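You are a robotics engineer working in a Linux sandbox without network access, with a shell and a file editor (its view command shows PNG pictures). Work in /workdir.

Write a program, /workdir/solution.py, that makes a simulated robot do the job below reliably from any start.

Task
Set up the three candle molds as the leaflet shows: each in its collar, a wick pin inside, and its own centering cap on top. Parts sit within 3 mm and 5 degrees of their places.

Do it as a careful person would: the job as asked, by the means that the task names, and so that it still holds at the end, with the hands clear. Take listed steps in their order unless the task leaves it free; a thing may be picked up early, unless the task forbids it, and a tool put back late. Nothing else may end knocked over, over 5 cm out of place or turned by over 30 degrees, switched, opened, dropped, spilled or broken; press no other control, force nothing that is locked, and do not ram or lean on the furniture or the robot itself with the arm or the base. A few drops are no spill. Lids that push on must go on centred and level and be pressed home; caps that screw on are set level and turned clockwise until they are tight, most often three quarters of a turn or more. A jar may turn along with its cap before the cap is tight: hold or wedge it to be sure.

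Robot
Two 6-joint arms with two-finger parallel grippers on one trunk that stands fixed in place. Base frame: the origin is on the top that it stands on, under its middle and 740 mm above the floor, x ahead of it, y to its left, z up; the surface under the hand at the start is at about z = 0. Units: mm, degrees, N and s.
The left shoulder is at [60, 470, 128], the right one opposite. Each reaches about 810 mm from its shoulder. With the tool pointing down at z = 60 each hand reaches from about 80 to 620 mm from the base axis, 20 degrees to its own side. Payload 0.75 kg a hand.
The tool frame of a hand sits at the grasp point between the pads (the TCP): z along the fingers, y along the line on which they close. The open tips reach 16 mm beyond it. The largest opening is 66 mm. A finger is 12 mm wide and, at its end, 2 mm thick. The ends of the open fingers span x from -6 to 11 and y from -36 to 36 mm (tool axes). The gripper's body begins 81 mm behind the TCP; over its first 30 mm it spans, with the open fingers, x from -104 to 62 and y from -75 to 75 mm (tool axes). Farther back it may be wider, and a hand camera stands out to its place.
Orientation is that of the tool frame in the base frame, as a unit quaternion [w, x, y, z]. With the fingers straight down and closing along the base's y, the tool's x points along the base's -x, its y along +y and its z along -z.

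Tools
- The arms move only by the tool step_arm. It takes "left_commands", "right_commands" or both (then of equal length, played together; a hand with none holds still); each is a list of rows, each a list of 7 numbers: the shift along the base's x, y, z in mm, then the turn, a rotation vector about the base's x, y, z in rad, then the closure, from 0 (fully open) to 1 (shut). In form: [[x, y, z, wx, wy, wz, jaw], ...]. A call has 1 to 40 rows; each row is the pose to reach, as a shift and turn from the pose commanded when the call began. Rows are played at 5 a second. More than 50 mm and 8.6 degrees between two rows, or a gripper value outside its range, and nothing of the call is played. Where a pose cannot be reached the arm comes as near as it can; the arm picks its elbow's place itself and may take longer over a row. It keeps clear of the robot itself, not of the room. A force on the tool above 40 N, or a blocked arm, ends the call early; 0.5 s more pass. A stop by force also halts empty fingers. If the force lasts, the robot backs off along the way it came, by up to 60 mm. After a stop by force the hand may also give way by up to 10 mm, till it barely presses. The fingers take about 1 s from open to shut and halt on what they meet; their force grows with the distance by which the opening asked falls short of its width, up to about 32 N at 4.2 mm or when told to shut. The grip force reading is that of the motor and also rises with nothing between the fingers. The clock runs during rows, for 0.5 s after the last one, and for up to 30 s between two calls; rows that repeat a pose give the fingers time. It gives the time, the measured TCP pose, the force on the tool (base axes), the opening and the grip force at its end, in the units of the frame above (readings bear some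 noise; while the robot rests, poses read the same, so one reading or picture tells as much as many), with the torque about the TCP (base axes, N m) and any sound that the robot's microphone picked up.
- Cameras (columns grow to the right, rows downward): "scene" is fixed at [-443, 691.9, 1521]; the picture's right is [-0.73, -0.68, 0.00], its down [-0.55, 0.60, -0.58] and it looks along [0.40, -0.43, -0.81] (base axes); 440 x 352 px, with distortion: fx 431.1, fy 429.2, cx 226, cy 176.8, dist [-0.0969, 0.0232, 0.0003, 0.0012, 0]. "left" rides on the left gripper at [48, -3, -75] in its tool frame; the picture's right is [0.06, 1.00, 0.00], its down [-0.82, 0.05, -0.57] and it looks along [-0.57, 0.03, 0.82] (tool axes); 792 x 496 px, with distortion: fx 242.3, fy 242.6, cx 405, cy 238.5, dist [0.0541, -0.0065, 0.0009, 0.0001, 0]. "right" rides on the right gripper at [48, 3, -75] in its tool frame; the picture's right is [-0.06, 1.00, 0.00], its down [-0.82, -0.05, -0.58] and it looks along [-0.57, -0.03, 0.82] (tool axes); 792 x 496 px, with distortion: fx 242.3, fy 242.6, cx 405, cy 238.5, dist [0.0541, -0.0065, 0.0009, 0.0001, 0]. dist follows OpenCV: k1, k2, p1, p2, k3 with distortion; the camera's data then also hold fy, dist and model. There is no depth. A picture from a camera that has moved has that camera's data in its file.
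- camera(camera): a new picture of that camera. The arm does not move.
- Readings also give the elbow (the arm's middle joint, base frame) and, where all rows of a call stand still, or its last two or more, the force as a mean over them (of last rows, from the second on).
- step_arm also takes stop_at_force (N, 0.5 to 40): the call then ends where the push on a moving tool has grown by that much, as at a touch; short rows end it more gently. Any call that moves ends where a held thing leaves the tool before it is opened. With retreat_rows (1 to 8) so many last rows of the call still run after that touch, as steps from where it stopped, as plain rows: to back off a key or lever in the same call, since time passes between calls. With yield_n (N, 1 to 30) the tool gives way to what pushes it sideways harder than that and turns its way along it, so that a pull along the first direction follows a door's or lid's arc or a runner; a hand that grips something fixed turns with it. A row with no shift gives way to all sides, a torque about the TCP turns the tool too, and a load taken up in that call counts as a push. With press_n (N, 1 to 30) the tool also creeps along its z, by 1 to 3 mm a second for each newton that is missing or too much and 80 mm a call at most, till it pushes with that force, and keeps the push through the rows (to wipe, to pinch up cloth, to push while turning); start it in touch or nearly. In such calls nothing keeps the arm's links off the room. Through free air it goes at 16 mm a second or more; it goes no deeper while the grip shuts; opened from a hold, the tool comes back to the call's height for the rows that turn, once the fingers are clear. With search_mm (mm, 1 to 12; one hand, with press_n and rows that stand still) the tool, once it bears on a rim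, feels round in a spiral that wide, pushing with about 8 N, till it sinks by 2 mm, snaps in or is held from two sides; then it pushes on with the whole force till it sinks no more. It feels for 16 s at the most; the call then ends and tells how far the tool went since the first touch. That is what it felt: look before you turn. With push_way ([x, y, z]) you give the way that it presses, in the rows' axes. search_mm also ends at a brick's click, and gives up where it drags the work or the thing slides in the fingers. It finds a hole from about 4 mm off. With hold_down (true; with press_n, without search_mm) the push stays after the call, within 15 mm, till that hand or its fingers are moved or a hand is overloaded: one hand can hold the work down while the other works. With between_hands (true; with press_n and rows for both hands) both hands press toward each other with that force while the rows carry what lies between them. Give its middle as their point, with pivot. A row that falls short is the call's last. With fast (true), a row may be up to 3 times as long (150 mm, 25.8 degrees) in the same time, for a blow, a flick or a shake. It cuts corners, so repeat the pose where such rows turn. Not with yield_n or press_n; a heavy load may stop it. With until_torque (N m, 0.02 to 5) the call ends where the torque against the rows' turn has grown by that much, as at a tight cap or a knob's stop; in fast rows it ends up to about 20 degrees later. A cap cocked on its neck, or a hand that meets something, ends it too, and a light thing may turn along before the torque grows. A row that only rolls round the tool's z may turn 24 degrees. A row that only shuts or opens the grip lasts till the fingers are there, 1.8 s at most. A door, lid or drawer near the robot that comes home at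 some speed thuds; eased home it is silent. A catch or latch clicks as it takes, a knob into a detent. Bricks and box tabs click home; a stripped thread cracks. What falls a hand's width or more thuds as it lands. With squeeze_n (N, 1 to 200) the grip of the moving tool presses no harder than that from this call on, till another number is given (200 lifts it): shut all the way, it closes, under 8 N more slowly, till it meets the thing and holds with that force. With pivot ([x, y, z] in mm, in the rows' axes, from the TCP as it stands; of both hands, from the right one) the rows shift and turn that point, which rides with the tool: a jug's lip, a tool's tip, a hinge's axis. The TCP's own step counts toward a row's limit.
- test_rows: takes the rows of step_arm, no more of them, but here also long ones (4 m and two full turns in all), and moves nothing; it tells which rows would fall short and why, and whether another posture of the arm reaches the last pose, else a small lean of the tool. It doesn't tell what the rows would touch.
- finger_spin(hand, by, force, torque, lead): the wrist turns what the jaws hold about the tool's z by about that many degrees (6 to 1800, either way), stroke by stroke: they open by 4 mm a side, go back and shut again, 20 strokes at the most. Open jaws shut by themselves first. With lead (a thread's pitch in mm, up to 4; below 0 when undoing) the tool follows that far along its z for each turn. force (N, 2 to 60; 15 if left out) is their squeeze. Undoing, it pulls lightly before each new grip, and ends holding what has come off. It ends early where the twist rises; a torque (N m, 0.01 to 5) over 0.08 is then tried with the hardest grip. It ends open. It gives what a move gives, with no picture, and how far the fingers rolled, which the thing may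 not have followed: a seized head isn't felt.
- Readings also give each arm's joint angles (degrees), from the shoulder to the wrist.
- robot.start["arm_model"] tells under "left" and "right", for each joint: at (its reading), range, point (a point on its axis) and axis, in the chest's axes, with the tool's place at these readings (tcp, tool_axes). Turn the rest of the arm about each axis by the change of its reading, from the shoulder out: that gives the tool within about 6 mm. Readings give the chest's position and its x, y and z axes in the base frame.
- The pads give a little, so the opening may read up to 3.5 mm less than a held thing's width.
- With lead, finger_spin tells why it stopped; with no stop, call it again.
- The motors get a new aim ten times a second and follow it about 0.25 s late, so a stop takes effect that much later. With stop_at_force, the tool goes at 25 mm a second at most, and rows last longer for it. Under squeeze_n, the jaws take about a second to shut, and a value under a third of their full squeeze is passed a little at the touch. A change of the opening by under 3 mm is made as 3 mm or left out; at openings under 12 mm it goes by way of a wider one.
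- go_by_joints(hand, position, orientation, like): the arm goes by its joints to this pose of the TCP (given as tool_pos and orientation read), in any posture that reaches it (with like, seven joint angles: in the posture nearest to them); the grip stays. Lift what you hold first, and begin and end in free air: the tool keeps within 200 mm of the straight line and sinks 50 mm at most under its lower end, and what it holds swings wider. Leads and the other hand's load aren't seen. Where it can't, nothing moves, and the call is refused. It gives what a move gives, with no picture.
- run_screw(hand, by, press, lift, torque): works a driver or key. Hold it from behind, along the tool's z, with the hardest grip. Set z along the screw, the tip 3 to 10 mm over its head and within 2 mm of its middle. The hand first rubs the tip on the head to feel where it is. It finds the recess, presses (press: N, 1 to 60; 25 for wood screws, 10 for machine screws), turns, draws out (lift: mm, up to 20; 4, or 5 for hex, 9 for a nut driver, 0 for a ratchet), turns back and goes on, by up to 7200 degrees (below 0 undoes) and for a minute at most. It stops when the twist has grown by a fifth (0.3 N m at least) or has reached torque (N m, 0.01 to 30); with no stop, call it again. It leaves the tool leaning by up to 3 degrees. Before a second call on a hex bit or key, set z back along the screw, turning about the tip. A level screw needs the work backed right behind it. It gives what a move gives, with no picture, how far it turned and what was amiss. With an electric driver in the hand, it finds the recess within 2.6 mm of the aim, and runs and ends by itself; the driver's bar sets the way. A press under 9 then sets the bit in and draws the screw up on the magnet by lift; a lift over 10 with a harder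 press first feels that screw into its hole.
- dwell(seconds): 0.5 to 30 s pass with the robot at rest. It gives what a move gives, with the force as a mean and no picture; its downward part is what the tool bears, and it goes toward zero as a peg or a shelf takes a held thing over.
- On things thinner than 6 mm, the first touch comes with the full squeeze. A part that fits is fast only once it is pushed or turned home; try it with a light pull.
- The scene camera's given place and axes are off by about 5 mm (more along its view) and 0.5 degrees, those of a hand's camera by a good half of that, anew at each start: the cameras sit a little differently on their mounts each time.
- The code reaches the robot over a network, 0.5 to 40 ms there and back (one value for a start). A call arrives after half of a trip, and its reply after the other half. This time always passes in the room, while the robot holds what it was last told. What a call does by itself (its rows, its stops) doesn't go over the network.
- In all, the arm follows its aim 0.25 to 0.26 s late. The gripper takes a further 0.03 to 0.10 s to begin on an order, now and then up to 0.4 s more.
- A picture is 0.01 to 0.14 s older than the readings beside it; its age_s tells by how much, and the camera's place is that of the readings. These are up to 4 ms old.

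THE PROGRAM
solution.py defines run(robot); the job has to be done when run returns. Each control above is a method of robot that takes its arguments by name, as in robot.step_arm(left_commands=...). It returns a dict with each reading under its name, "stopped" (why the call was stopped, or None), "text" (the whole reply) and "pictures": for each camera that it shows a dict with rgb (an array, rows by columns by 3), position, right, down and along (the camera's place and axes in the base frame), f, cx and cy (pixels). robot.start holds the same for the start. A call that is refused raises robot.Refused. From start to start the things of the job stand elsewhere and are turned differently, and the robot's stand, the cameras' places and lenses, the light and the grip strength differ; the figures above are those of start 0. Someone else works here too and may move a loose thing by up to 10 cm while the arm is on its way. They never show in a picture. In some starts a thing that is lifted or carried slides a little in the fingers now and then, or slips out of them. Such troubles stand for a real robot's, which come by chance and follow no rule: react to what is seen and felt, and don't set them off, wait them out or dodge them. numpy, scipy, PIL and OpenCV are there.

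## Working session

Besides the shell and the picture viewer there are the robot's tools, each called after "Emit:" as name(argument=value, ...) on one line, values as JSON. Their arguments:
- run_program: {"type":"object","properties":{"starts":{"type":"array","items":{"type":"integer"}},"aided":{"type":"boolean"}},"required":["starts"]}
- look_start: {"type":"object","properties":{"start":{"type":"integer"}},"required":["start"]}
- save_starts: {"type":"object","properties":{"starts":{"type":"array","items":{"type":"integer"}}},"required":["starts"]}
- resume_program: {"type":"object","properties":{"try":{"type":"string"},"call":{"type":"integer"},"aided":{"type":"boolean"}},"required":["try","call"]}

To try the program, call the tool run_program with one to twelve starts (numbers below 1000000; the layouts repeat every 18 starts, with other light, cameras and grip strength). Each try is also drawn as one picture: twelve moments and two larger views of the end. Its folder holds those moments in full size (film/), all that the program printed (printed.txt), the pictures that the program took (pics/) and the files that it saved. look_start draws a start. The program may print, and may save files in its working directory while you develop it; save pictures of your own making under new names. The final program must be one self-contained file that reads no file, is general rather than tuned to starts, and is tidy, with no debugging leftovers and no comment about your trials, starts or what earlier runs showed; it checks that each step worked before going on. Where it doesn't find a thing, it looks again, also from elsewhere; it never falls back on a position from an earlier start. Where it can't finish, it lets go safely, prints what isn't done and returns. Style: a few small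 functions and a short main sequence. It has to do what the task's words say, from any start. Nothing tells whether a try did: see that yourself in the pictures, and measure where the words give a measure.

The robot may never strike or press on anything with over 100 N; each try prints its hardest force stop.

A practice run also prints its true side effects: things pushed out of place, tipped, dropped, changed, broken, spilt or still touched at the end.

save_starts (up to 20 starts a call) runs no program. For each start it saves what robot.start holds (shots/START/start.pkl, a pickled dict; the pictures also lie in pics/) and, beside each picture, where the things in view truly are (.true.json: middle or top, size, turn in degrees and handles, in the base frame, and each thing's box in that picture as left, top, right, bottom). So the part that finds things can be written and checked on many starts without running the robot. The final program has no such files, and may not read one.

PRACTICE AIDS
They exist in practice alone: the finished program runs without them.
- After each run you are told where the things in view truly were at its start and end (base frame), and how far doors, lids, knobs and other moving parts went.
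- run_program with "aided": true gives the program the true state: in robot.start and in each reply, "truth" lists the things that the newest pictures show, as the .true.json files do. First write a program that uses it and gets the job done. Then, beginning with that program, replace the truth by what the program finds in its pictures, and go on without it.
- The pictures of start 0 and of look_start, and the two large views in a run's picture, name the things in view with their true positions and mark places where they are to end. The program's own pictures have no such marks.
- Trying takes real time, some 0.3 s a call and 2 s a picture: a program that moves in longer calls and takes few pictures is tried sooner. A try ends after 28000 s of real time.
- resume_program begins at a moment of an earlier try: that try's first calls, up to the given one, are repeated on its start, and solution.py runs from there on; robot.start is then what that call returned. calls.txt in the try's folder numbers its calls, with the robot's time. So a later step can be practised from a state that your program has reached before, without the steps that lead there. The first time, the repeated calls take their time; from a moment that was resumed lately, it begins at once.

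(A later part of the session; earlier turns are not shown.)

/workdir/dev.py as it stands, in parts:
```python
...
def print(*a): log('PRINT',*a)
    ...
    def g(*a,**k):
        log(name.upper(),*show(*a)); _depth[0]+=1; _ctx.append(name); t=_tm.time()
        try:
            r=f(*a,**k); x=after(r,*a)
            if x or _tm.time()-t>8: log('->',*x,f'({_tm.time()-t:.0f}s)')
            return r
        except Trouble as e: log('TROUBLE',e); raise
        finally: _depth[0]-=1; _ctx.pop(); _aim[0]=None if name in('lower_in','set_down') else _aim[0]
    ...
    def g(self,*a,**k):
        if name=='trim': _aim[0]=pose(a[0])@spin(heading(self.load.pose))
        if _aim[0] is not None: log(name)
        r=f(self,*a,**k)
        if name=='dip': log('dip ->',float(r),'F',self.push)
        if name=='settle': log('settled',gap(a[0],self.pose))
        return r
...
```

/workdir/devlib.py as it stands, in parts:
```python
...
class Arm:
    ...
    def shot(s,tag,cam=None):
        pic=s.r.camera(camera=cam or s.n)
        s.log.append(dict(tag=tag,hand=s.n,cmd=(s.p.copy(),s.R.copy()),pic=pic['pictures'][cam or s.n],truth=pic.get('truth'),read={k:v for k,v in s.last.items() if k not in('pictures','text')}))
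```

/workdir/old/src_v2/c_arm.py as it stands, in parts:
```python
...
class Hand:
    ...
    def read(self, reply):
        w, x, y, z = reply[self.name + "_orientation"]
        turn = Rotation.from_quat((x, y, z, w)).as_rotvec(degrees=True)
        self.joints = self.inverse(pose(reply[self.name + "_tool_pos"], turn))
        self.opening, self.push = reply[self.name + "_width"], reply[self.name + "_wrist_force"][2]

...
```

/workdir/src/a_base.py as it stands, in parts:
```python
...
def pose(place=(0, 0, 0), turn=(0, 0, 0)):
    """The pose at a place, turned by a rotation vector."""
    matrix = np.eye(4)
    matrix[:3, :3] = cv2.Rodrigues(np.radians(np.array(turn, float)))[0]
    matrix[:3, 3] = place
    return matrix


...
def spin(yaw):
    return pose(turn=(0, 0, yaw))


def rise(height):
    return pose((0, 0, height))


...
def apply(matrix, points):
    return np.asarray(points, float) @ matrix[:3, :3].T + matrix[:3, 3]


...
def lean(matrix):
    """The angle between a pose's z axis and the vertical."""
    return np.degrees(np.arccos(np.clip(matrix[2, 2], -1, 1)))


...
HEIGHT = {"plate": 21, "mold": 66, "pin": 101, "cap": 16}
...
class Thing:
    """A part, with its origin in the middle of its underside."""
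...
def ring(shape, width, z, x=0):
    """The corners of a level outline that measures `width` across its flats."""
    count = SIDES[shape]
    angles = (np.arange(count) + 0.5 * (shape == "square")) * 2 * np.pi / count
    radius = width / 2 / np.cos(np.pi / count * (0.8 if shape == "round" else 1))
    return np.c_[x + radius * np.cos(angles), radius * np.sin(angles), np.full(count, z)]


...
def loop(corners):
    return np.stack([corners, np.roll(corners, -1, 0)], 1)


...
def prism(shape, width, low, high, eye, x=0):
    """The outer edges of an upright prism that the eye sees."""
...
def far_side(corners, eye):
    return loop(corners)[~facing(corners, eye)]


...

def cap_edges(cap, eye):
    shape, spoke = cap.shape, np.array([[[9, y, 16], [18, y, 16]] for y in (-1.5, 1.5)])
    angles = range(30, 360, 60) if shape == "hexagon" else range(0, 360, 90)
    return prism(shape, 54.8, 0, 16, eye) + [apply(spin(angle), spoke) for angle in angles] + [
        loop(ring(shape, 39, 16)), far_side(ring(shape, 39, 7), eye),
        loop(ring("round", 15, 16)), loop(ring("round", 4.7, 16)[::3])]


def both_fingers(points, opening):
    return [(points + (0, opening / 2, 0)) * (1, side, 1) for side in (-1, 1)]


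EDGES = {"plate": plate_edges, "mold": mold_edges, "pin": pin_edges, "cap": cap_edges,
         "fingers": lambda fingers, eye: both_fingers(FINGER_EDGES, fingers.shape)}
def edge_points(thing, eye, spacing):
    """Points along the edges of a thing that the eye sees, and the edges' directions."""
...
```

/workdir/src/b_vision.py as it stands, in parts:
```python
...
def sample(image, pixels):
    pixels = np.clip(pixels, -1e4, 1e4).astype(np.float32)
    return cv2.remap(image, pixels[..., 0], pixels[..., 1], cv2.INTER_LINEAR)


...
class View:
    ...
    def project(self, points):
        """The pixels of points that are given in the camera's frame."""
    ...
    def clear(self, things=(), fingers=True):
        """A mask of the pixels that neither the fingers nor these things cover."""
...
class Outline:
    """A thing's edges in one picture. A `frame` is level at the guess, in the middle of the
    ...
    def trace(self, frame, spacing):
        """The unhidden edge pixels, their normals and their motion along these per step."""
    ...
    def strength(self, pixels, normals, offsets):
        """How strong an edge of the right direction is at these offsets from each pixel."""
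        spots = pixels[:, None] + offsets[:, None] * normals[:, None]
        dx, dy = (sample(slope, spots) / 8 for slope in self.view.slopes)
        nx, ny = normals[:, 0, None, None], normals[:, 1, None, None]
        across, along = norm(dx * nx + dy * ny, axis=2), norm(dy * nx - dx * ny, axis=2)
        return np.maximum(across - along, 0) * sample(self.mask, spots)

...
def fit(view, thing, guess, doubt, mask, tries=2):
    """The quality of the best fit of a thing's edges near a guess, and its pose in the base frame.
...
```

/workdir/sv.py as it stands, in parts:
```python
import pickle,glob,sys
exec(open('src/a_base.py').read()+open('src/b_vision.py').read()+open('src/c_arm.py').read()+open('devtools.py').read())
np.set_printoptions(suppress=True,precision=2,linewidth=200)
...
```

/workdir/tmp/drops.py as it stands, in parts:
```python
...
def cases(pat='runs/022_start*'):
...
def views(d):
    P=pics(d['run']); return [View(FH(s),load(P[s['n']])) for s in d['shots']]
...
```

```bash
cd /workdir; cat dev.py; cat tmp/exp_drop.py; cat tmp/drops.py; cat tmp/dv.py; cat summ.py; cat sec.sh; cat show.py; ls tmp; cat layouts.txt | head -30
```

```text
# ======== dev only ========
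import pickle as _pk, os as _os, copy as _cp, traceback as _tb, time as _tm, builtins as _bi
np.set_printoptions(suppress=True, precision=1, linewidth=200)
_LOG=open('log.txt','w'); _fits=[]; _n=[0]; _t=[0]; _calls=[0]; _truth={}; _depth=[0]; _T0=_tm.time(); _aim=[None]
def log(*a): _LOG.write(f'{_t[0]:6.1f} c{_calls[0]:<4}'+'  '*_depth[0]+' '.join(f'{x:.2f}' if isinstance(x,float) else str(x) for x in a)+'\n'); _LOG.flush()
def print(*a): log('PRINT',*a)
_K=int(_os.getcwd().split('start')[-1]) if 'start' in _os.getcwd() else -1
_look=Hand.look; _fit=fit; _run=run; _call=Hand.call
_hands=set()
def _l(self):
    _hands.add(self)
    v=_look(self); _n[0]+=1; _fits.append(dict(n=-_n[0],ctx='truth',truth=_last[0])); _calls[0]+=1; v.n=_n[0]; log('[pic',v.n,self.name,']',truth()); return v
Hand.look=_l
def _c(self,control,aim,**k):
    def ctl(**k):
        _calls[0]+=1; r=control(**k); _t[0]=r['t']
        for line in r['text'].split('\n'):
            if 'short' in line or 'sound' in line or 'heard' in line or 'stopped' in line: log('!!',line)
        return r
    _call(self,ctl,aim,**k)
    if _aim[0] is not None and self.load: log('.',gap(_aim[0],self.load.pose),'F',self.push,'w',self.opening)
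Hand.call=_c
def fit(view,thing,guess,doubt,mask,*a,**k):
    out=_fit(view,thing,guess,doubt,mask,*a,**k)
    if hasattr(view,'n'):
        h=view.hand
        _fits.append(dict(n=view.n,hand=h.name,cam=view.pose,eye=h.eye,opening=view.opening,kind=thing.kind,shape=thing.shape,seat=thing.seat,guess=guess,doubt=doubt,mask=cv2.imencode('.png',(mask>0).astype(np.uint8))[1],out=out,held=thing is h.load,ctx=_ctx[-1]))
        if _ctx[-1] not in('calibrate_arms','find_parts') and tuple(doubt)!=(3,3,4,3): log('fit',thing,'held' if thing is h.load else '',thing.seat or '','q',float(out[0]),gap(guess,out[1]))
    return out
_ctx=['']
def _wrap(name,show=lambda *a:(),after=lambda r,*a:()):
    f=globals()[name]
    def g(*a,**k):
        log(name.upper(),*show(*a)); _depth[0]+=1; _ctx.append(name); t=_tm.time()
        try:
            r=f(*a,**k); x=after(r,*a)
            if x or _tm.time()-t>8: log('->',*x,f'({_tm.time()-t:.0f}s)')
            return r
        except Trouble as e: log('TROUBLE',e); raise
        finally: _depth[0]-=1; _ctx.pop(); _aim[0]=None if name in('lower_in','set_down') else _aim[0]
    globals()[name]=g
_wrap('calibrate_arms',after=lambda r,b,v:(None if b.plate.pose is None else as_step(b.plate.pose),*[h.offsets for h in b.hands]))
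_wrap('find_parts',after=lambda r,b,*a:[f'{p}:{None if p.pose is None else p.pose[:3,3].round()}' for p in b.parts if not p.seat])
_wrap('pick',lambda b,h,p,s:(h.name,p,p.pose[:3,3]),lambda r,b,h,p,s:('width',h.opening))
_wrap('confirm'); _wrap('lower_in'); _wrap('recover'); _wrap('insert',lambda b,h,s:(h.name,h.load,s)); _wrap('set_down',lambda b,h,s:(h.name,h.load,s[:3,3])); _wrap('search',lambda b,p,n:(p,n))
_wrap('plan',lambda b,p,s:(p,s),lambda r,*a:(float(r[0]),))
def _m(name):
    f=getattr(Hand,name)
    def g(self,*a,**k):
        if name=='trim': _aim[0]=pose(a[0])@spin(heading(self.load.pose))
        if _aim[0] is not None: log(name)
        r=f(self,*a,**k)
        if name=='dip': log('dip ->',float(r),'F',self.push)
        if name=='settle': log('settled',gap(a[0],self.pose))
        return r
    setattr(Hand,name,g)
for _k in('trim','dip','settle','set_jaws'): _m(_k)
_last=[None]
def truth(odd=True):
    return '; '.join(f"{x['name']} {x['centre']} t{x['tilt']} y{x['yaw']}" for x in (_last[0] or []) if not odd or (x['name'] not in('leaflet','pouring plate') and (x['tilt']>2 or x['foot_top_z'][0] not in(0,10,14,69)) and not any(h.load and h.load.kind in x['name'] and norm(h.load.pose[:2,3]-x['centre'][:2])<15 for h in _hands)))
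def run(robot):
    _cam=robot.camera
    class R:
        def __getattr__(s,k): return getattr(robot,k)
        def camera(s,**k):
            r=_cam(**k); _last[0]=r.get('truth'); return r
    try: globals().get('experiment',_run)(R())
    except Exception: log(_tb.format_exc()); _bi.print(_tb.format_exc()[-100:])
    finally: _pk.dump(_fits,open('fits.pkl','wb')); log('END real',_tm.time()-_T0)

_rng=np.random.default_rng(_K); _arm=[None]; _data=[]
_c2=Hand.call
def _c3(self,control,aim,**k):
    key=self.name+'_commands'
    if _arm[0] is not None and self.load and key in k:
        rows=k[key]
        if _arm[0]<len(rows):
            n=_arm[0]; _arm[0]=None
            rows=rows[:n]+[r[:6]+[max(0,1-(self.opening+9)/66)] for r in rows[n:n+2]]; k[key]=rows
            aim=self.inverse(shifted(self.forward(self.aim),np.r_[rows[-1][:3],np.degrees(rows[-1][3:6])]))
            _c2(self,control,aim,**k); self.load=None; raise Trouble('forced drop')
        _arm[0]-=len(rows)
    _c2(self,control,aim,**k)
Hand.call=_c3
def experiment(robot):
    bench=Bench(robot); survey(bench); phase=_K%3
    for ki,kind in enumerate(SEAT_Z):
        for shape in SIDES:
            if ki<phase: install(bench,kind,shape); continue
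            if ki>phase+(phase==1): break
            parts=[p for p in bench.parts if p.kind==kind and not p.seat and p.pose is not None and (kind=='pin' or p.shape==shape)]
            cost,hand,style,spot,part=min(((*plan(bench,p,shape),p) for p in parts),key=first)
            try:
                pick(bench,hand,part,style); _arm[0]=int(_rng.uniform(2,55 if spot is None else 28))
                if spot is None: lower_in(bench,hand,shape)
                else: set_down(bench,hand,spot); _arm[0]=None; continue
                hand.play([hand.aim]*60)
            except Trouble as t:
                if hand.load: hand.play([hand.aim]*0); _arm[0]=None; hand.set_jaws(OPEN); hand.load=None
            last=part.pose; part.pose=None; near=last[:3,3]
            hand.set_jaws(OPEN); hand.move(backed(hand,hand.pose,50),pace=12); shots=[]; tr={}
            for yaw in (0,60,-60):
                v=look_from(bench,hand,station(hand,near*(1,1,0)+(0,0,210),yaw=yaw))
                shots.append(dict(n=v.n,cam=v.pose,eye=hand.eye,opening=v.opening,truth=_last[0]))
            _data.append(dict(part=(part.kind,part.shape),shape=shape,last=last,shots=shots,known=[(t.kind,t.shape,t.pose,t.seat) for t in bench.known()]))
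            _pk.dump(_data,open('drops.pkl','wb'))
import sys; sys.path.insert(0,'.')
from show import *
def cases(pat='runs/022_start*'):
    out=[]
    for run in sorted(glob.glob(pat)):
        try: D=pickle.load(open(run+'/drops.pkl','rb'))
        except FileNotFoundError: continue
        for d in D:
            kind,shape=d['part']; c=[]
            for s in d['shots']:
                for x in s['truth']:
                    if kind in x['name'] and (kind=='pin' or shape in x['name']) and not any(k==kind and norm(p[:2,3]-x['centre'][:2])<12 for k,_,p,_ in d['known']): c.append(x)
            d['true']=min(reversed(c),key=lambda x:norm(d['last'][:2,3]-x['centre'][:2])//30) if c else None; d['run']=run; out.append(d)
    return out
def views(d):
    P=pics(d['run']); return [View(FH(s),load(P[s['n']])) for s in d['shots']]
if __name__=='__main__':
    for i,d in enumerate(cases()):
        x=d['true']; print(i,d['run'][-2:],d['part'][1][0],d['part'][0],'z%.0f'%d['last'][2,3],None if x is None else f"moved {norm(d['last'][:2,3]-x['centre'][:2]):.0f} z{x['centre'][2]:.0f} t{x['tilt']}",end=' | ')
from tmp.drops import *
C=cases(); ims=[]
for i in map(int,sys.argv[1:]):
    d=C[i]; V=views(d); best=None
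    for v in V:
        p=v.project(apply(inv(v.pose),d['true']['centre'])); m=v.clear(); x,y=p.astype(int)
        sc=m[max(y-40,0):y+40,max(x-40,0):x+40].sum()
        if best is None or sc>best[0]: best=(sc,v,p)
    _,v,p=best; im=cv2.getRectSubPix(v.shot['rgb'][:,:,::-1].copy(),(150,150),tuple(map(float,p)))[::-1,::-1]
    im=cv2.resize(im,None,fx=2,fy=2,interpolation=cv2.INTER_CUBIC); cv2.putText(im,str(i),(5,25),0,0.8,(0,0,255),2); ims.append(im)
ims+=[ims[0]*0]*(-len(ims)%4)
cv2.imwrite('tmp/a.png',np.vstack([np.hstack(ims[i:i+4]) for i in range(0,len(ims),4)]))
import sys,glob,re
for f in sorted(glob.glob(f'runs/{sys.argv[1]}_start*/log.txt'),key=lambda f:int(f.split('start')[1].split('/')[0])):
    L=open(f).read().split('\n'); print('==',f.split('/')[1],[l[-16:] for l in L if 'END real' in l],L[-2][:12] if len(L)>1 else ''); last=''; ctx=''
    for l in L:
        m=l[12:].strip()
        if re.match('PICK|INSERT|SET_DOWN',m): ctx=m[:34]
        if (m.startswith('TROUBLE') or (m.startswith('[pic') and m.split(']',1)[1].strip()) or 'Error' in l) :
            m=re.sub(r'the commanded.*|stopped in|the \w+ arm stopped:|\(\w+ hand\)|TROUBLE ','',m); k=re.sub(r'\[pic \d+ \w+ \]','',m)
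            if k!=last: print('  ',l[:12].split()[-1] if l[:12].split() else '',ctx,'|',m[:150]); last=k
sec () 
{ 
    awk -v a=$2 -v b=$3 '{c=substr($0,9,5)+0} c>=a&&c<=b' runs/$1/log.txt | grep -v -E " (trim|dip|settle|set_jaws|LOWER_IN)$" | cut -c8-${4:-120}
}
"""show.py RUNPREFIX n1 n2 ... [-c] [-r] : overlays of logged fits (-c: crop+zoom near the fingers, -r raw)"""
import sys,glob,pickle,json
exec(''.join(open(f'src/{n}.py').read() for n in('a_base','b_vision','c_arm')))
def pics(run):
    fs=sorted([f for f in glob.glob(run+'/pics/*.png') if not f.split('/')[-1].startswith('000_')],key=lambda f:int(f.split('/')[-1].split('_')[0]))
    return [None]+fs
def load(f):
    s=json.load(open(f[:-4]+'.json')); s['rgb']=cv2.imread(f)[:,:,::-1].copy(); return s
class FH:
    def __init__(s,e): s.joints=None; s.opening=e['opening']; s.eye=e['eye']; s.T=e['cam']@inv(e['eye']); s.load=None
    def true_pose(s,j): return s.T
def mask_of(e): return cv2.imdecode(e['mask'],0).astype(np.float32)
def thing_of(e): return Thing(e['kind'],e['shape'],e['out'][1],e['seat'])
if __name__=='__main__':
    crop='-c' in sys.argv; raw='-r' in sys.argv; k=2 if crop else 1; ims=[]
    for a in sys.argv[1:]:
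        if a[0]=='-': continue
        if '_' in a: run=glob.glob('runs/'+a)[0]; F=pickle.load(open(run+'/fits.pkl','rb')); P=pics(run); continue
        n=int(a); shot=load(P[n]); im=cv2.resize(shot['rgb'][:,:,::-1],None,fx=k,fy=k,interpolation=cv2.INTER_CUBIC)
        for e in F:
            if e['n']==n and not raw and e['ctx'] not in('calibrate_arms','truth'):
                v=View(FH(e),shot); C=inv(v.pose)@e['out'][1]; m=mask_of(e)
                u=v.project(apply(C,edge_points(thing_of(e),inv(C)[:3,3],2)[0])); u=u[sample(m,u[None])[0]>.5]
                for q in (u+.5)*k-.5: cv2.circle(im,tuple(np.rint(q*16).astype(int)),8,(255,0,255) if e['held'] else (0,255,0),-1,cv2.LINE_AA,4)
        if crop: im=im[60:560,560:1060]
        im=im[::-1,::-1].copy(); cv2.putText(im,str(n),(5,25),0,0.8,(0,0,255),2); ims.append(im)
    w=min(len(ims),3 if crop else 2)
    ims+=[ims[0]*0]*(-len(ims)%w)
    cv2.imwrite('tmp/a.png',np.vstack([np.hstack(ims[i:i+w]) for i in range(0,len(ims),w)]))
a.png
b.png
base.py
bench18.pkl
bench19.pkl
bench20.pkl
bench21.pkl
bench22.pkl
bench23.pkl
bench24.pkl
bench25.pkl
bench26.pkl
bench27.pkl
bench28.pkl
bench29.pkl
bench30.pkl
bench31.pkl
bench32.pkl
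bench33.pkl
bench34.pkl
bench35.pkl
cal1.pkl
cal18.pkl
cal19.pkl
cal20.pkl
cal21.pkl
cal22.pkl
cal23.pkl
cal24.pkl
cal25.pkl
cal26.pkl
cal27.pkl
cal28.pkl
cal29.pkl
cal30.pkl
cal31.pkl
cal32.pkl
cal33.pkl
cal34.pkl
cal35.pkl
cov.py
cov2.py
cov3.py
drops.py
dv.py
exp3.py
exp4.py
exp5.py
exp6.py
exp7.py
exp_drop.py
exp_probe.py
exp_under.py
lf.py
n.txt
o1
o2
o3
o4
off.py
pinc.py
pinc2.py
pinz.py
pinz2.py
scenes0.png
scenes1.png
under.py
== 0 (352, 440, 3) [-443.   691.9 1521. ] [ 0.3954 -0.4273 -0.8131] 431.1 [-0.0969  0.0232  0.0003  0.0012  0.    ] L [289.5, 20.0, 210.0] R [357.1, -297.6, 246.2] [60.0, 470.0, 0.0] [60.0, -470.0, 0.0] [-0.1, -0.1, 128.2]
    (496, 792, 3) 242.3 405.0 238.5 [ 0.0541 -0.0065  0.0009  0.0001  0.    ] radial
      hexagon centering cap [207.0, 287.0, 8.0] [64.0, 55.0, 16.0] -151.0 0
      hexagon mold [348.0, -363.0, 33.0] [53.0, 46.0, 66.0] 68.0 0
      leaflet [678.0, -87.0, 133.0] [420.0, 193.0, 265.0] -87.0 0
      pouring plate [245.0, -71.0, 11.0] [300.0, 100.0, 21.0] 69.0 0
      round centering cap [481.0, 235.0, 8.0] [55.0, 55.0, 16.0] 58.0 0
      round mold [465.0, -242.0, 33.0] [46.0, 46.0, 66.0] 82.0 0
      square centering cap [473.0, 38.0, 8.0] [55.0, 55.0, 16.0] -9.0 0
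      square mold [121.0, -277.0, 33.0] [46.0, 46.0, 66.0] 176.0 0
      wick pin [321.0, -460.0, 51.0] [38.0, 38.0, 101.0] 102.0 0
      wick pin [407.0, 372.0, 51.0] [38.0, 38.0, 101.0] 5.0 0
      wick pin [453.0, -106.0, 51.0] [38.0, 38.0, 101.0] 159.0 0
== 1 (352, 440, 3) [ 130.7  141.7 1014. ] [ 0.0039 -0.1625 -0.9867] 298.7 [-0.0969  0.0232  0.0003  0.0012  0.    ] L [380.6, 173.2, 210.7] R [363.3, -206.5, 211.8] [60.0, 470.0, 0.0] [60.0, -470.0, 0.0] [-0.1, -0.2, 128.1]
    (496, 792, 3) 242.3 405.0 238.5 [ 0.0541 -0.0065  0.0009  0.0001  0.    ] radial
      hexagon centering cap [424.0, 162.0, 8.0] [64.0, 55.0, 16.0] -9.0 0
      hexagon mold [397.0, -91.0, 33.0] [53.0, 46.0, 66.0] 144.0 0
      leaflet [620.0, -107.0, 133.0] [420.0, 193.0, 265.0] -100.0 0
      pouring plate [240.0, -35.0, 11.0] [300.0, 100.0, 21.0] -99.0 0
      round centering cap [301.0, 190.0, 8.0] [55.0, 55.0, 16.0] -90.0 0
      round mold [433.0, -184.0, 33.0] [46.0, 46.0, 66.0] -48.0 0
      square centering cap [190.0, 214.0, 8.0] [55.0, 55.0, 16.0] -108.0 0
      square mold [286.0, -274.0, 33.0] [46.0, 46.0, 66.0] -5.0 0
      wick pin [113.0, 351.0, 51.0] [38.0, 38.0, 101.0] -124.0 0
      wick pin [119.0, 85.0, 51.0] [38.0, 38.0, 101.0] 92.0 0
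      wick pin [410.0, -3.0, 51.0] [38.0, 38.0, 101.0] -151.0 0
== 2 (352, 440, 3) [ 245.1 -607.5  809.6] [-4.000e-04  6.033e-01 -7.975e-01] 350.6 [-0.0969  0.0232  0.0003  0.0012  0.    ] L [318.7, 154.7, 275.2] R [328.1, -132.1, 210.6] [60.0, 470.0, 0.0] [60.0, -470.0, 0.0] [0.1, 0.0, 128.0]
    (496, 792, 3) 242.3 405.0 238.5 [ 0.0541 -0.0065  0.0009  0.0001  0.    ] radial
      hexagon centering cap [412.0, 312.0, 8.0] [64.0, 55.0, 16.0] 137.0 0
      hexagon mold [299.0, -212.0, 33.0] [53.0, 46.0, 66.0] 172.0 0
```

```bash
cd /workdir; grep -l "left the tool" runs/*/log.txt; for f in $(grep -l "left the tool" runs/02*/log.txt runs/019*/log.txt runs/018*/log.txt); do echo == $f; grep -n -B7 -m1 "left the tool" $f | cut -c1-150; done; ls runs/020_start45; tail -5 runs/020_start45/calls.txt | cut -c1-200
```

```text
runs/018_start2/log.txt
runs/020_start45/log.txt
runs/022_start58/log.txt
== runs/020_start45/log.txt
217- 275.0 c174   LOWER_IN
218- 279.8 c176     [pic 45 right ] 
219- 279.8 c176     fit pin held  q 0.61 [-0.1 -0.3  0.4 -0.7 -0.4  0. ]
220- 279.8 c176     fit square mold  square q 0.46 [-1.  -1.4  1.6 -0.1  0.1  0.9]
221- 281.2 c177     settled [-0.9  1.  -0.5  0.   0.6  0.2]
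222- 281.2 c177     trim
223- 283.5 c178     . [1.  1.8 6.5 0.5 0.1 0.3] F 1.60 w 2.60
224: 285.4 c179     !! stopped in row 6 (right hand): the held thing left the tool; the commanded pose is now the measured one
== runs/022_start58/log.txt
143- 207.2 c121   settled [ 0.5  0.6  0.9  0.3 -0.1  0.3]
144- 210.5 c124   [pic 34 right ] 
145- 210.5 c124   fit hexagon mold held  q 0.57 [ 0.6  0.4  0.1  0.1 -0.2  0.1]
146- 210.5 c124   fit hexagon mold held  q 0.57 [-0.  0. -0.  0.  0. -0.]
147- 210.5 c124   -> width 45.20 (11s)
148- 210.5 c124 INSERT right hexagon mold hexagon
149- 210.5 c124   LOWER_IN
150: 214.7 c125     !! stopped in row 13 (right hand): the held thing left the tool; the commanded pose is now the measured one
== runs/018_start2/log.txt
274- 324.0 c212   LOWER_IN
275- 329.5 c214     [pic 51 left ]
276- 329.5 c214     fit pin held  q 0.60 [-0.1  0.1  0.2 -0.1 -0.   0.1]
277- 329.5 c214     fit square mold  square q 0.59 [ 1.3  1.1 -0.4  0.1 -0.1  0.1]
278- 332.2 c217     settled [ 0.3  0.6 -1.2 -0.1 -0.1  0.4]
279- 332.2 c217     trim
280- 334.6 c218     . [-0.9 -1.5  5.  -0.7 -0.4  0. ] F -0.20 w 2.90
281: 335.6 c219     !! stopped in row 4 (left hand): the held thing left the tool; the commanded pose is now the measured one
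calls.txt
film
film.png
fits.pkl
log.txt
pics
printed.txt
solution.py
301 457.1 s step_arm
302 458.8 s step_arm
303 461.4 s step_arm
304 461.4 s camera
305 463.1 s step_arm
```

```bash
cd /workdir; python3 -m tmp.drops; echo; python3 - <<'E'
from tmp.drops import *
C=cases()
for i in (7,22,30,0,4): print(C[i]['true'])
ims=[]
for i in (7,22,30):
    d=C[i]
    for v in views(d):
        p=v.project(apply(inv(v.pose),d['true']['centre']))
        im=cv2.getRectSubPix(v.shot['rgb'][:,:,::-1].copy(),(90,90),tuple(map(float,p)))[::-1,::-1]
        ims.append(cv2.resize(im,None,fx=3.5,fy=3.5,interpolation=cv2.INTER_CUBIC))
cv2.imwrite('tmp/a.png',np.vstack([np.hstack(ims[i:i+3]) for i in range(0,9,3)]))
E
```

```text
0 48 r mold z40 moved 93 z23 t90 | 1 48 s mold z18 moved 6 z43 t0 | 2 48 h mold z4 moved 5 z43 t0 | 3 49 r pin z80 moved 6 z65 t0 | 4 49 r pin z94 moved 176 z11 t101 | 5 49 r pin z15 moved 30 z51 t0 | 6 49 r cap z92 moved 6 z77 t0 | 7 49 s cap z127 moved 78 z8 t180 | 8 49 h cap z18 moved 28 z8 t0 | 9 50 r cap z12 moved 16 z8 t0 | 10 50 s cap z87 moved 4 z77 t0 | 11 50 h cap z115 moved 1 z77 t0 | 12 51 r mold z47 moved 28 z24 t90 | 13 51 s mold z33 moved 32 z33 t0 | 14 51 h mold z29 moved 2 z43 t0 | 15 52 r pin z96 moved 50 z54 t21 | 16 52 r pin z100 moved 89 z54 t21 | 17 52 r pin z19 moved 39 z51 t0 | 18 52 r cap z26 moved 1 z8 t0 | 19 52 s cap z115 moved 2 z77 t0 | 20 52 h cap z62 moved 1 z77 t0 | 21 53 r cap z35 moved 10 z8 t0 | 22 53 s cap z123 moved 147 z8 t180 | 23 53 h cap z13 moved 29 z18 t22 | 24 54 r mold z21 moved 84 z24 t90 | 25 54 s mold z24 moved 2 z43 t0 | 26 54 h mold z17 moved 22 z33 t0 | 27 55 r pin z80 moved 9 z65 t0 | 28 55 r pin z19 moved 6 z65 t0 | 29 55 r pin z17 moved 64 z19 t91 | 30 55 r cap z104 moved 82 z8 t180 | 31 55 s cap z130 moved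 8 z103 t53 | 32 55 h cap z22 moved 32 z8 t0 | 33 56 r cap z81 moved 4 z77 t0 | 34 56 s cap z18 moved 19 z8 t0 | 35 56 h cap z80 moved 2 z77 t0 | 36 57 r mold z40 moved 15 z42 t72 | 37 57 s mold z27 moved 6 z43 t0 | 38 57 h mold z14 moved 7 z33 t0 | 39 58 r pin z99 moved 105 z11 t101 | 40 58 r pin z81 moved 7 z65 t0 | 41 58 r pin z17 moved 42 z51 t0 | 42 58 r cap z81 moved 48 z8 t0 | 43 58 s cap z122 moved 2 z77 t0 | 44 58 h cap z-2 moved 3 z8 t0 | 45 60 r mold z-3 moved 51 z33 t0 | 46 60 s mold z24 moved 25 z33 t0 | 47 60 h mold z19 moved 7 z33 t0 | 
{'name': 'square centering cap', 'centre': [375.0, -48.0, 8.0], 'size': [55.0, 55.0, 16.0], 'yaw': -71.0, 'tilt': 180, 'foot_top_z': [0.0, 16.0]}
{'name': 'square centering cap', 'centre': [407.0, -1.0, 8.0], 'size': [55.0, 55.0, 16.0], 'yaw': -97.0, 'tilt': 180, 'foot_top_z': [0.0, 16.0]}
{'name': 'round centering cap', 'centre': [309.0, 146.0, 8.0], 'size': [55.0, 55.0, 16.0], 'yaw': 66.0, 'tilt': 180, 'foot_top_z': [0.0, 16.0]}
{'name': 'round mold', 'centre': [117.0, -48.0, 23.0], 'size': [46.0, 46.0, 66.0], 'yaw': 170.0, 'tilt': 90, 'foot_top_z': [-3.0, 50.0]}
{'name': 'wick pin', 'centre': [353.0, 78.0, 11.0], 'size': [38.0, 38.0, 101.0], 'yaw': -148.0, 'tilt': 101, 'foot_top_z': [-23.0, 44.0]}
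```

View /workdir/tmp/a.png

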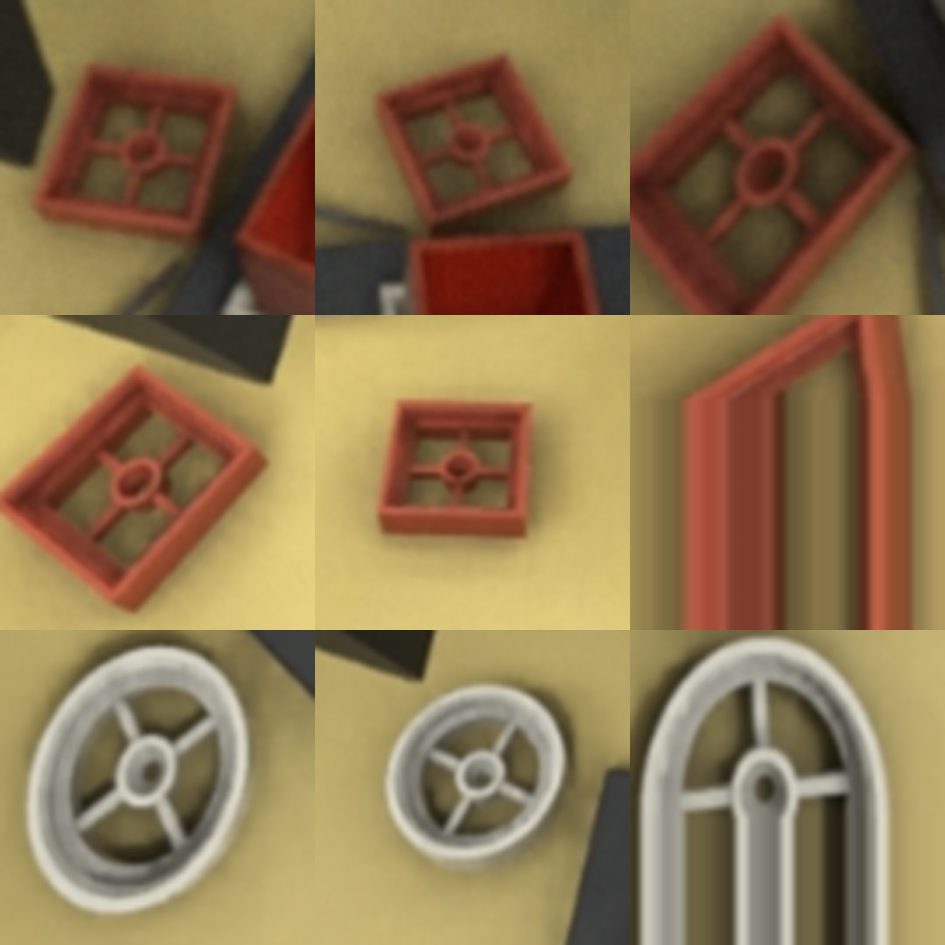

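```bash
cd /workdir; cat > tmp/und2.py <<'E'
from tmp.drops import *
import show
C=cases(); S=[]
show.EDGES['cap']=lambda cap,eye: prism(cap.shape,54.8,0,16,eye)+[far_side(ring(cap.shape,39,16),eye)]
for i in (7,22,30):
    d=C[i]; t=Thing(*d['part']); x=d['true']
    for v in views(d):
        m=v.clear()
        r=[fit(v,t,pose((*x['centre'][:2],16),(0,0,x['yaw']*s))@pose(turn=(180,0,0)),(2,1,.3,4),m,3) for s in (1,-1)]
        q,p=max(r,key=first); print(i,round(q,2),p[:3,3].round(1),round(lean(p),1))
        if q>.5: S.append((v,t,p,m))
def score(f):
    show.EDGES['cap']=f; tot=[]
    for v,t,p,m in S:
        o=Outline(v,t,p,m); px,n,_=o.trace(o.guess,1)
        if len(px)>10: e=o.strength(px,n,np.array([0.]))[:,0]; tot.append((e/(e+4)).mean())
    return np.mean(tot)
np.set_printoptions(linewidth=200,precision=2)
print('rim z0',[(w,round(score(lambda c,e:[loop(ring(c.shape,w,0))]),2)) for w in np.arange(44,54,1.).tolist()])
for z in (4,6,7,8,9,10,12,14,16):
    print('z',z,'far',np.array([score(lambda c,e:[far_side(ring(c.shape,w,z),e)]) for w in (37,39,41,43,45,47,49)]),'hub',np.array([score(lambda c,e:[loop(ring('round',w,z))]) for w in (9,11,13,15,17)]),
      'spoke',np.array([score(lambda c,e:[apply(spin(a),np.array([[[9,y,z],[17,y,z]] for y in(-w,w)])) for a in range(0,360,90)]) for w in (1,1.5,2)]))
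E
python3 -m tmp.und2
```

```text
7 0.39 [379.5 -47.1  16.2] 180.0
7 0.45 [380.3 -47.2  16.1] 180.0
7 0.44 [380.  -47.3  16.9] 179.9
22 0.48 [410.    4.   16.4] 179.9
22 0.49 [409.4   3.5  15.8] 179.9
22 0.39 [410.1  -1.2  16.2] 179.9
30 0.59 [313.6 144.6  16.9] 179.9
30 0.58 [312.7 143.8  17. ] 179.9
30 0.79 [314.  144.1  16.2] 179.9
rim z0 [(44.0, np.float64(0.56)), (45.0, np.float64(0.67)), (46.0, np.float64(0.78)), (47.0, np.float64(0.84)), (48.0, np.float64(0.86)), (49.0, np.float64(0.85)), (50.0, np.float64(0.79)), (51.0, np.float64(0.65)), (52.0, np.float64(0.66)), (53.0, np.float64(0.83))]
z 4 far [0.75 0.74 0.39 0.41 0.58 0.8  0.84] hub [0.78 0.78 0.69 0.75 0.64] spoke [0.56 0.52 0.52]
z 6 far [0.73 0.78 0.54 0.34 0.58 0.66 0.81] hub [0.86 0.79 0.63 0.83 0.63] spoke [0.53 0.6  0.62]
z 7 far [0.72 0.78 0.6  0.33 0.55 0.67 0.76] hub [0.87 0.81 0.63 0.84 0.64] spoke [0.57 0.63 0.63]
z 8 far [0.71 0.78 0.63 0.42 0.51 0.68 0.74] hub [0.87 0.82 0.66 0.83 0.64] spoke [0.6  0.63 0.63]
z 9 far [0.69 0.77 0.65 0.48 0.46 0.67 0.69] hub [0.86 0.79 0.64 0.81 0.63] spoke [0.61 0.63 0.63]
z 10 far [0.66 0.75 0.66 0.52 0.49 0.63 0.68] hub [0.85 0.76 0.7  0.78 0.62] spoke [0.6  0.63 0.63]
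z 12 far [0.61 0.71 0.65 0.55 0.55 0.62 0.67] hub [0.79 0.74 0.76 0.7  0.59] spoke [0.56 0.59 0.6 ]
z 14 far [0.54 0.67 0.65 0.58 0.58 0.65 0.67] hub [0.74 0.68 0.74 0.67 0.55] spoke [0.52 0.57 0.54]
z 16 far [0.48 0.61 0.62 0.57 0.58 0.69 0.67] hub [0.7  0.65 0.7  0.64 0.5 ] spoke [0.45 0.53 0.46]
```

```bash
cd /workdir; mkdir -p old/src_v5; cp src/*.py old/src_v5/; python3 - <<'E'
s=open('src/a_base.py').read()
a=s.index('def cap_edges'); b=s.index('def both_fingers')
s=s[:a]+'''def cap_edges(cap, eye):
    shape, above = cap.shape, eye[2] > 8
    near, far = (16, 7) if above else (7, 16)
    spoke = np.array([[[9, y, near], [18, y, near]] for y in (-1.5, 1.5)])
    angles = range(30, 360, 60) if shape == "hexagon" else range(0, 360, 90)
    rings = [ring(shape, 39, near), ring("round", 15, near)]
    rings += [ring("round", 4.7, 16)[::3]] if above else [ring("round", 10, 7)[::2], ring(shape, 48, 0)]
    return [*prism(shape, 54.8, 0, 16, eye), *map(loop, rings), far_side(ring(shape, 39, far), eye),
            *(apply(spin(angle), spoke) for angle in angles)]


'''+s[b:]
open('src/a_base.py','w').write(s)
E
cat > tmp/fnd.py <<'E'
from tmp.drops import *
import time

def clues(view, thing, known):
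    """Per pixel: the direction of an edge that no known thing explains, as a doubled angle, and the colour."""
    dx, dy = (slope.astype(np.float32) for slope in view.slopes)
    edges = np.dstack([(dx * dx - dy * dy).sum(2), 2 * (dx * dy).sum(2)]) / ((dx * dx + dy * dy).sum(2) + 40 ** 2)[..., None]
    mask = view.clear()
    for other in known:
        frame = inv(view.pose) @ other.pose
        for pixel in view.project(apply(frame, edge_points(other, inv(frame)[:3, 3], 1)[0])).clip(-99, 9999):
            cv2.circle(mask, pixel.astype(int), 3, 0, -1)
    colour = cv2.dilate(view.colour(thing), np.ones((5, 5))) * view.clear([other for other in known if other.kind != "plate"])
    return np.dstack([edges * mask[..., None], colour]).astype(np.float32)


def likeness(view, image, poses, points, directions):
    frames = (inv(view.pose) @ poses)[:, :3].astype(np.float32)
    places, ways = (np.moveaxis(frames @ np.float32(np.c_[v, np.full(len(v), w)].T), 1, 2) for v, w in ((points, 1), (directions, 0)))
    dx, dy = np.moveaxis(ways[..., :2] * places[..., 2:] - places[..., :2] * ways[..., 2:], 2, 0)
    cosine, sine, colour = np.moveaxis(sample(image, view.project(places)), 2, 0)
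    return (CW * colour - (cosine * (dx * dx - dy * dy) + 2 * sine * dx * dy) / (dx * dx + dy * dy + 1)).mean(1)

CW=0.15; N=20000
def proposals(views, thing, near, known):
    rng = np.random.default_rng(0)
    middle = rise(HEIGHT[thing.kind] / 2 if thing.kind!='pin' else 25)
    model = np.concatenate([np.hstack(edge_points(thing, eye, 2)) for eye in rng.normal(0, 300, (40, 3))])
    images = [clues(view, thing, known) for view in views]
    poses = np.tile(np.eye(4), (N, 1, 1))
    poses[:, :3, 3] = near * (1, 1, 0) + rng.uniform((-220, -220, 5), (220, 220, 110), (N, 3))
    for blur in np.geomspace(14, 1.5, 16):
        fresh = rng.random(N) < (1 if blur == 14 else 0.5 * (blur > 3))
        size = blur * rng.uniform(0, 1.6, (N, 1))
        turn = np.where(fresh[:, None], 300, 2.2 * size) * rng.normal(size=(N, 3))
        poses[:, :3, :3] = Rotation.from_rotvec(turn, degrees=True).as_matrix() @ poses[:, :3, :3]
        poses[:, :3, 3] += size * rng.normal(size=(N, 3))
        points, directions = np.hsplit(rng.choice(model, 100), 2)
        scores = sum(likeness(view, cv2.GaussianBlur(image, (0, 0), blur), poses @ inv(middle), points, directions)
                     for view, image in zip(views, images))
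        scores = scores - 0.02*np.maximum(-(poses@inv(middle))[:,2,:] .dot(np.c_[points,np.ones(len(points))].T).min(1)-3,0)
        ranked = poses[np.argsort(-scores)]
        cells = np.c_[ranked[:, :3, 3] / 30, ranked[:, :3, 2] * 2].round()
        best = ranked[np.sort(np.unique(cells, axis=0, return_index=True)[1])[:max(int(40*blur),10)]]
        poses = best[(len(best) * rng.random(N) ** 2).astype(int)]
    return best[:12] @ inv(middle)

def locate(views, thing, near, known):
    masks = [view.clear() for view in views]
    flip = pose((0, 0, HEIGHT[thing.kind]), (180, 0, 0))
    options = []
    for k,guess in enumerate(proposals(views, thing, near, known)):
      for guess in (guess, guess@flip)[:1+(k<4 and thing.kind!='pin')]:
        place = max((fit(view, thing, guess, (2, 2, 4, 4), mask, 1) for view, mask in zip(views, masks)), key=first)[1]
        qs=[fit(view, thing, place, (1, 1, 0.7, 0.7), mask, 1)[0] for view, mask in zip(views, masks)]
        options.append((np.mean(qs), place, k, np.round(qs,2)))
    return sorted(options,key=first,reverse=True)

def good(d,t,p):
    x=d['true']; c=apply(p,(0,0,HEIGHT[t.kind]/2)); return norm(c-x['centre'])<13 and abs(lean(p)-x['tilt'])<10
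if __name__=='__main__':
    C=cases(sys.argv[1]) if '*' in sys.argv[1] else cases()
    for i in [int(a) for a in sys.argv[1:] if a.isdigit()]:
        d=C[i]; t=Thing(*d['part']); V=views(d); known=[Thing(*k) for k in d['known']]; t0=time.time()
        O=locate(V,t,d['last'][:3,3],known); g=[o for o in O if good(d,t,o[1])]; b=[o for o in O if not good(d,t,o[1])]
        print(i,t,'t',d['true']['tilt'],'OK ' if good(d,t,O[0][1]) else 'BAD','good',(round(g[0][0],2).item(),g[0][2],g[0][3]) if g else None,'bad',(round(b[0][0],2).item(),b[0][2],round(lean(b[0][1])),round(norm(apply(b[0][1],(0,0,HEIGHT[t.kind]/2))-d['true']['centre']))) if b else None,'%.0fs'%(time.time()-t0),flush=True)
E
export OMP_NUM_THREADS=1 OPENBLAS_NUM_THREADS=1; python3 -m tmp.fnd 0 12 24 36 4 39 29 > tmp/o1 2>&1 & python3 -m tmp.fnd 15 7 22 30 31 23 > tmp/o2 2>&1; wait; cat tmp/o1 tmp/o2
```

```text
0 round mold t 90 BAD good None bad (0.46, 7, 98, 88) 7s
12 round mold t 90 BAD good None bad (0.45, 3, 107, 140) 7s
24 round mold t 90 BAD good None bad (0.51, 2, 133, 237) 7s
36 round mold t 72 OK  good (0.66, 6, array([0.74, 0.6 , 0.64])) bad (0.66, 1, 107, 3) 8s
4 pin t 101 BAD good None bad (0.39, 1, 117, 248) 6s
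39 pin t 101 BAD good None bad (0.32, 3, 106, 368) 6s
29 pin t 91 BAD good None bad (0.2, 0, 89, 168) 6s
15 pin t 21 BAD good None bad (0.33, 6, 106, 302) 6s
7 square cap t 180 OK  good (0.38, 2, array([0.36, 0.33, 0.45])) bad (0.33, 11, 165, 6) 9s
22 square cap t 180 OK  good (0.43, 0, array([0.48, 0.38, 0.44])) bad (0.41, 0, 2, 8) 8s
30 round cap t 180 OK  good (0.63, 1, array([0.6 , 0.56, 0.72])) bad (0.51, 1, 7, 6) 8s
31 square cap t 53 BAD good None bad (0.58, 10, 39, 327) 9s
23 hexagon cap t 22 OK  good (0.61, 5, array([0.59, 0.61, 0.62])) bad (0.42, 1, 7, 8) 9s
```

```bash
cd /workdir; cat > tmp/fv.py <<'E'
from tmp.fnd import *
C=cases(); ims=[]
for i in map(int,sys.argv[1:]):
    d=C[i]; t=Thing(*d['part']); v=views(d)[0]; known=[Thing(*k) for k in d['known']]
    c=clues(v,t,known); im=v.shot['rgb'][:,:,::-1].copy()
    p=v.project(apply(inv(v.pose),d['true']['centre'])).astype(int); cv2.circle(im,p,55,(255,0,255),1)
    b=np.dstack([np.hypot(c[...,0],c[...,1])*255,(c[...,2]+1)*100,np.hypot(c[...,0],c[...,1])*255]).astype(np.uint8)
    ims.append(np.hstack([im[::-1,::-1],b[::-1,::-1]]))
cv2.imwrite('tmp/a.png',cv2.resize(np.vstack(ims),None,fx=.8,fy=.8,interpolation=cv2.INTER_AREA))
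E
python3 -m tmp.fv 0 24 4
```

```text
(no output)
```

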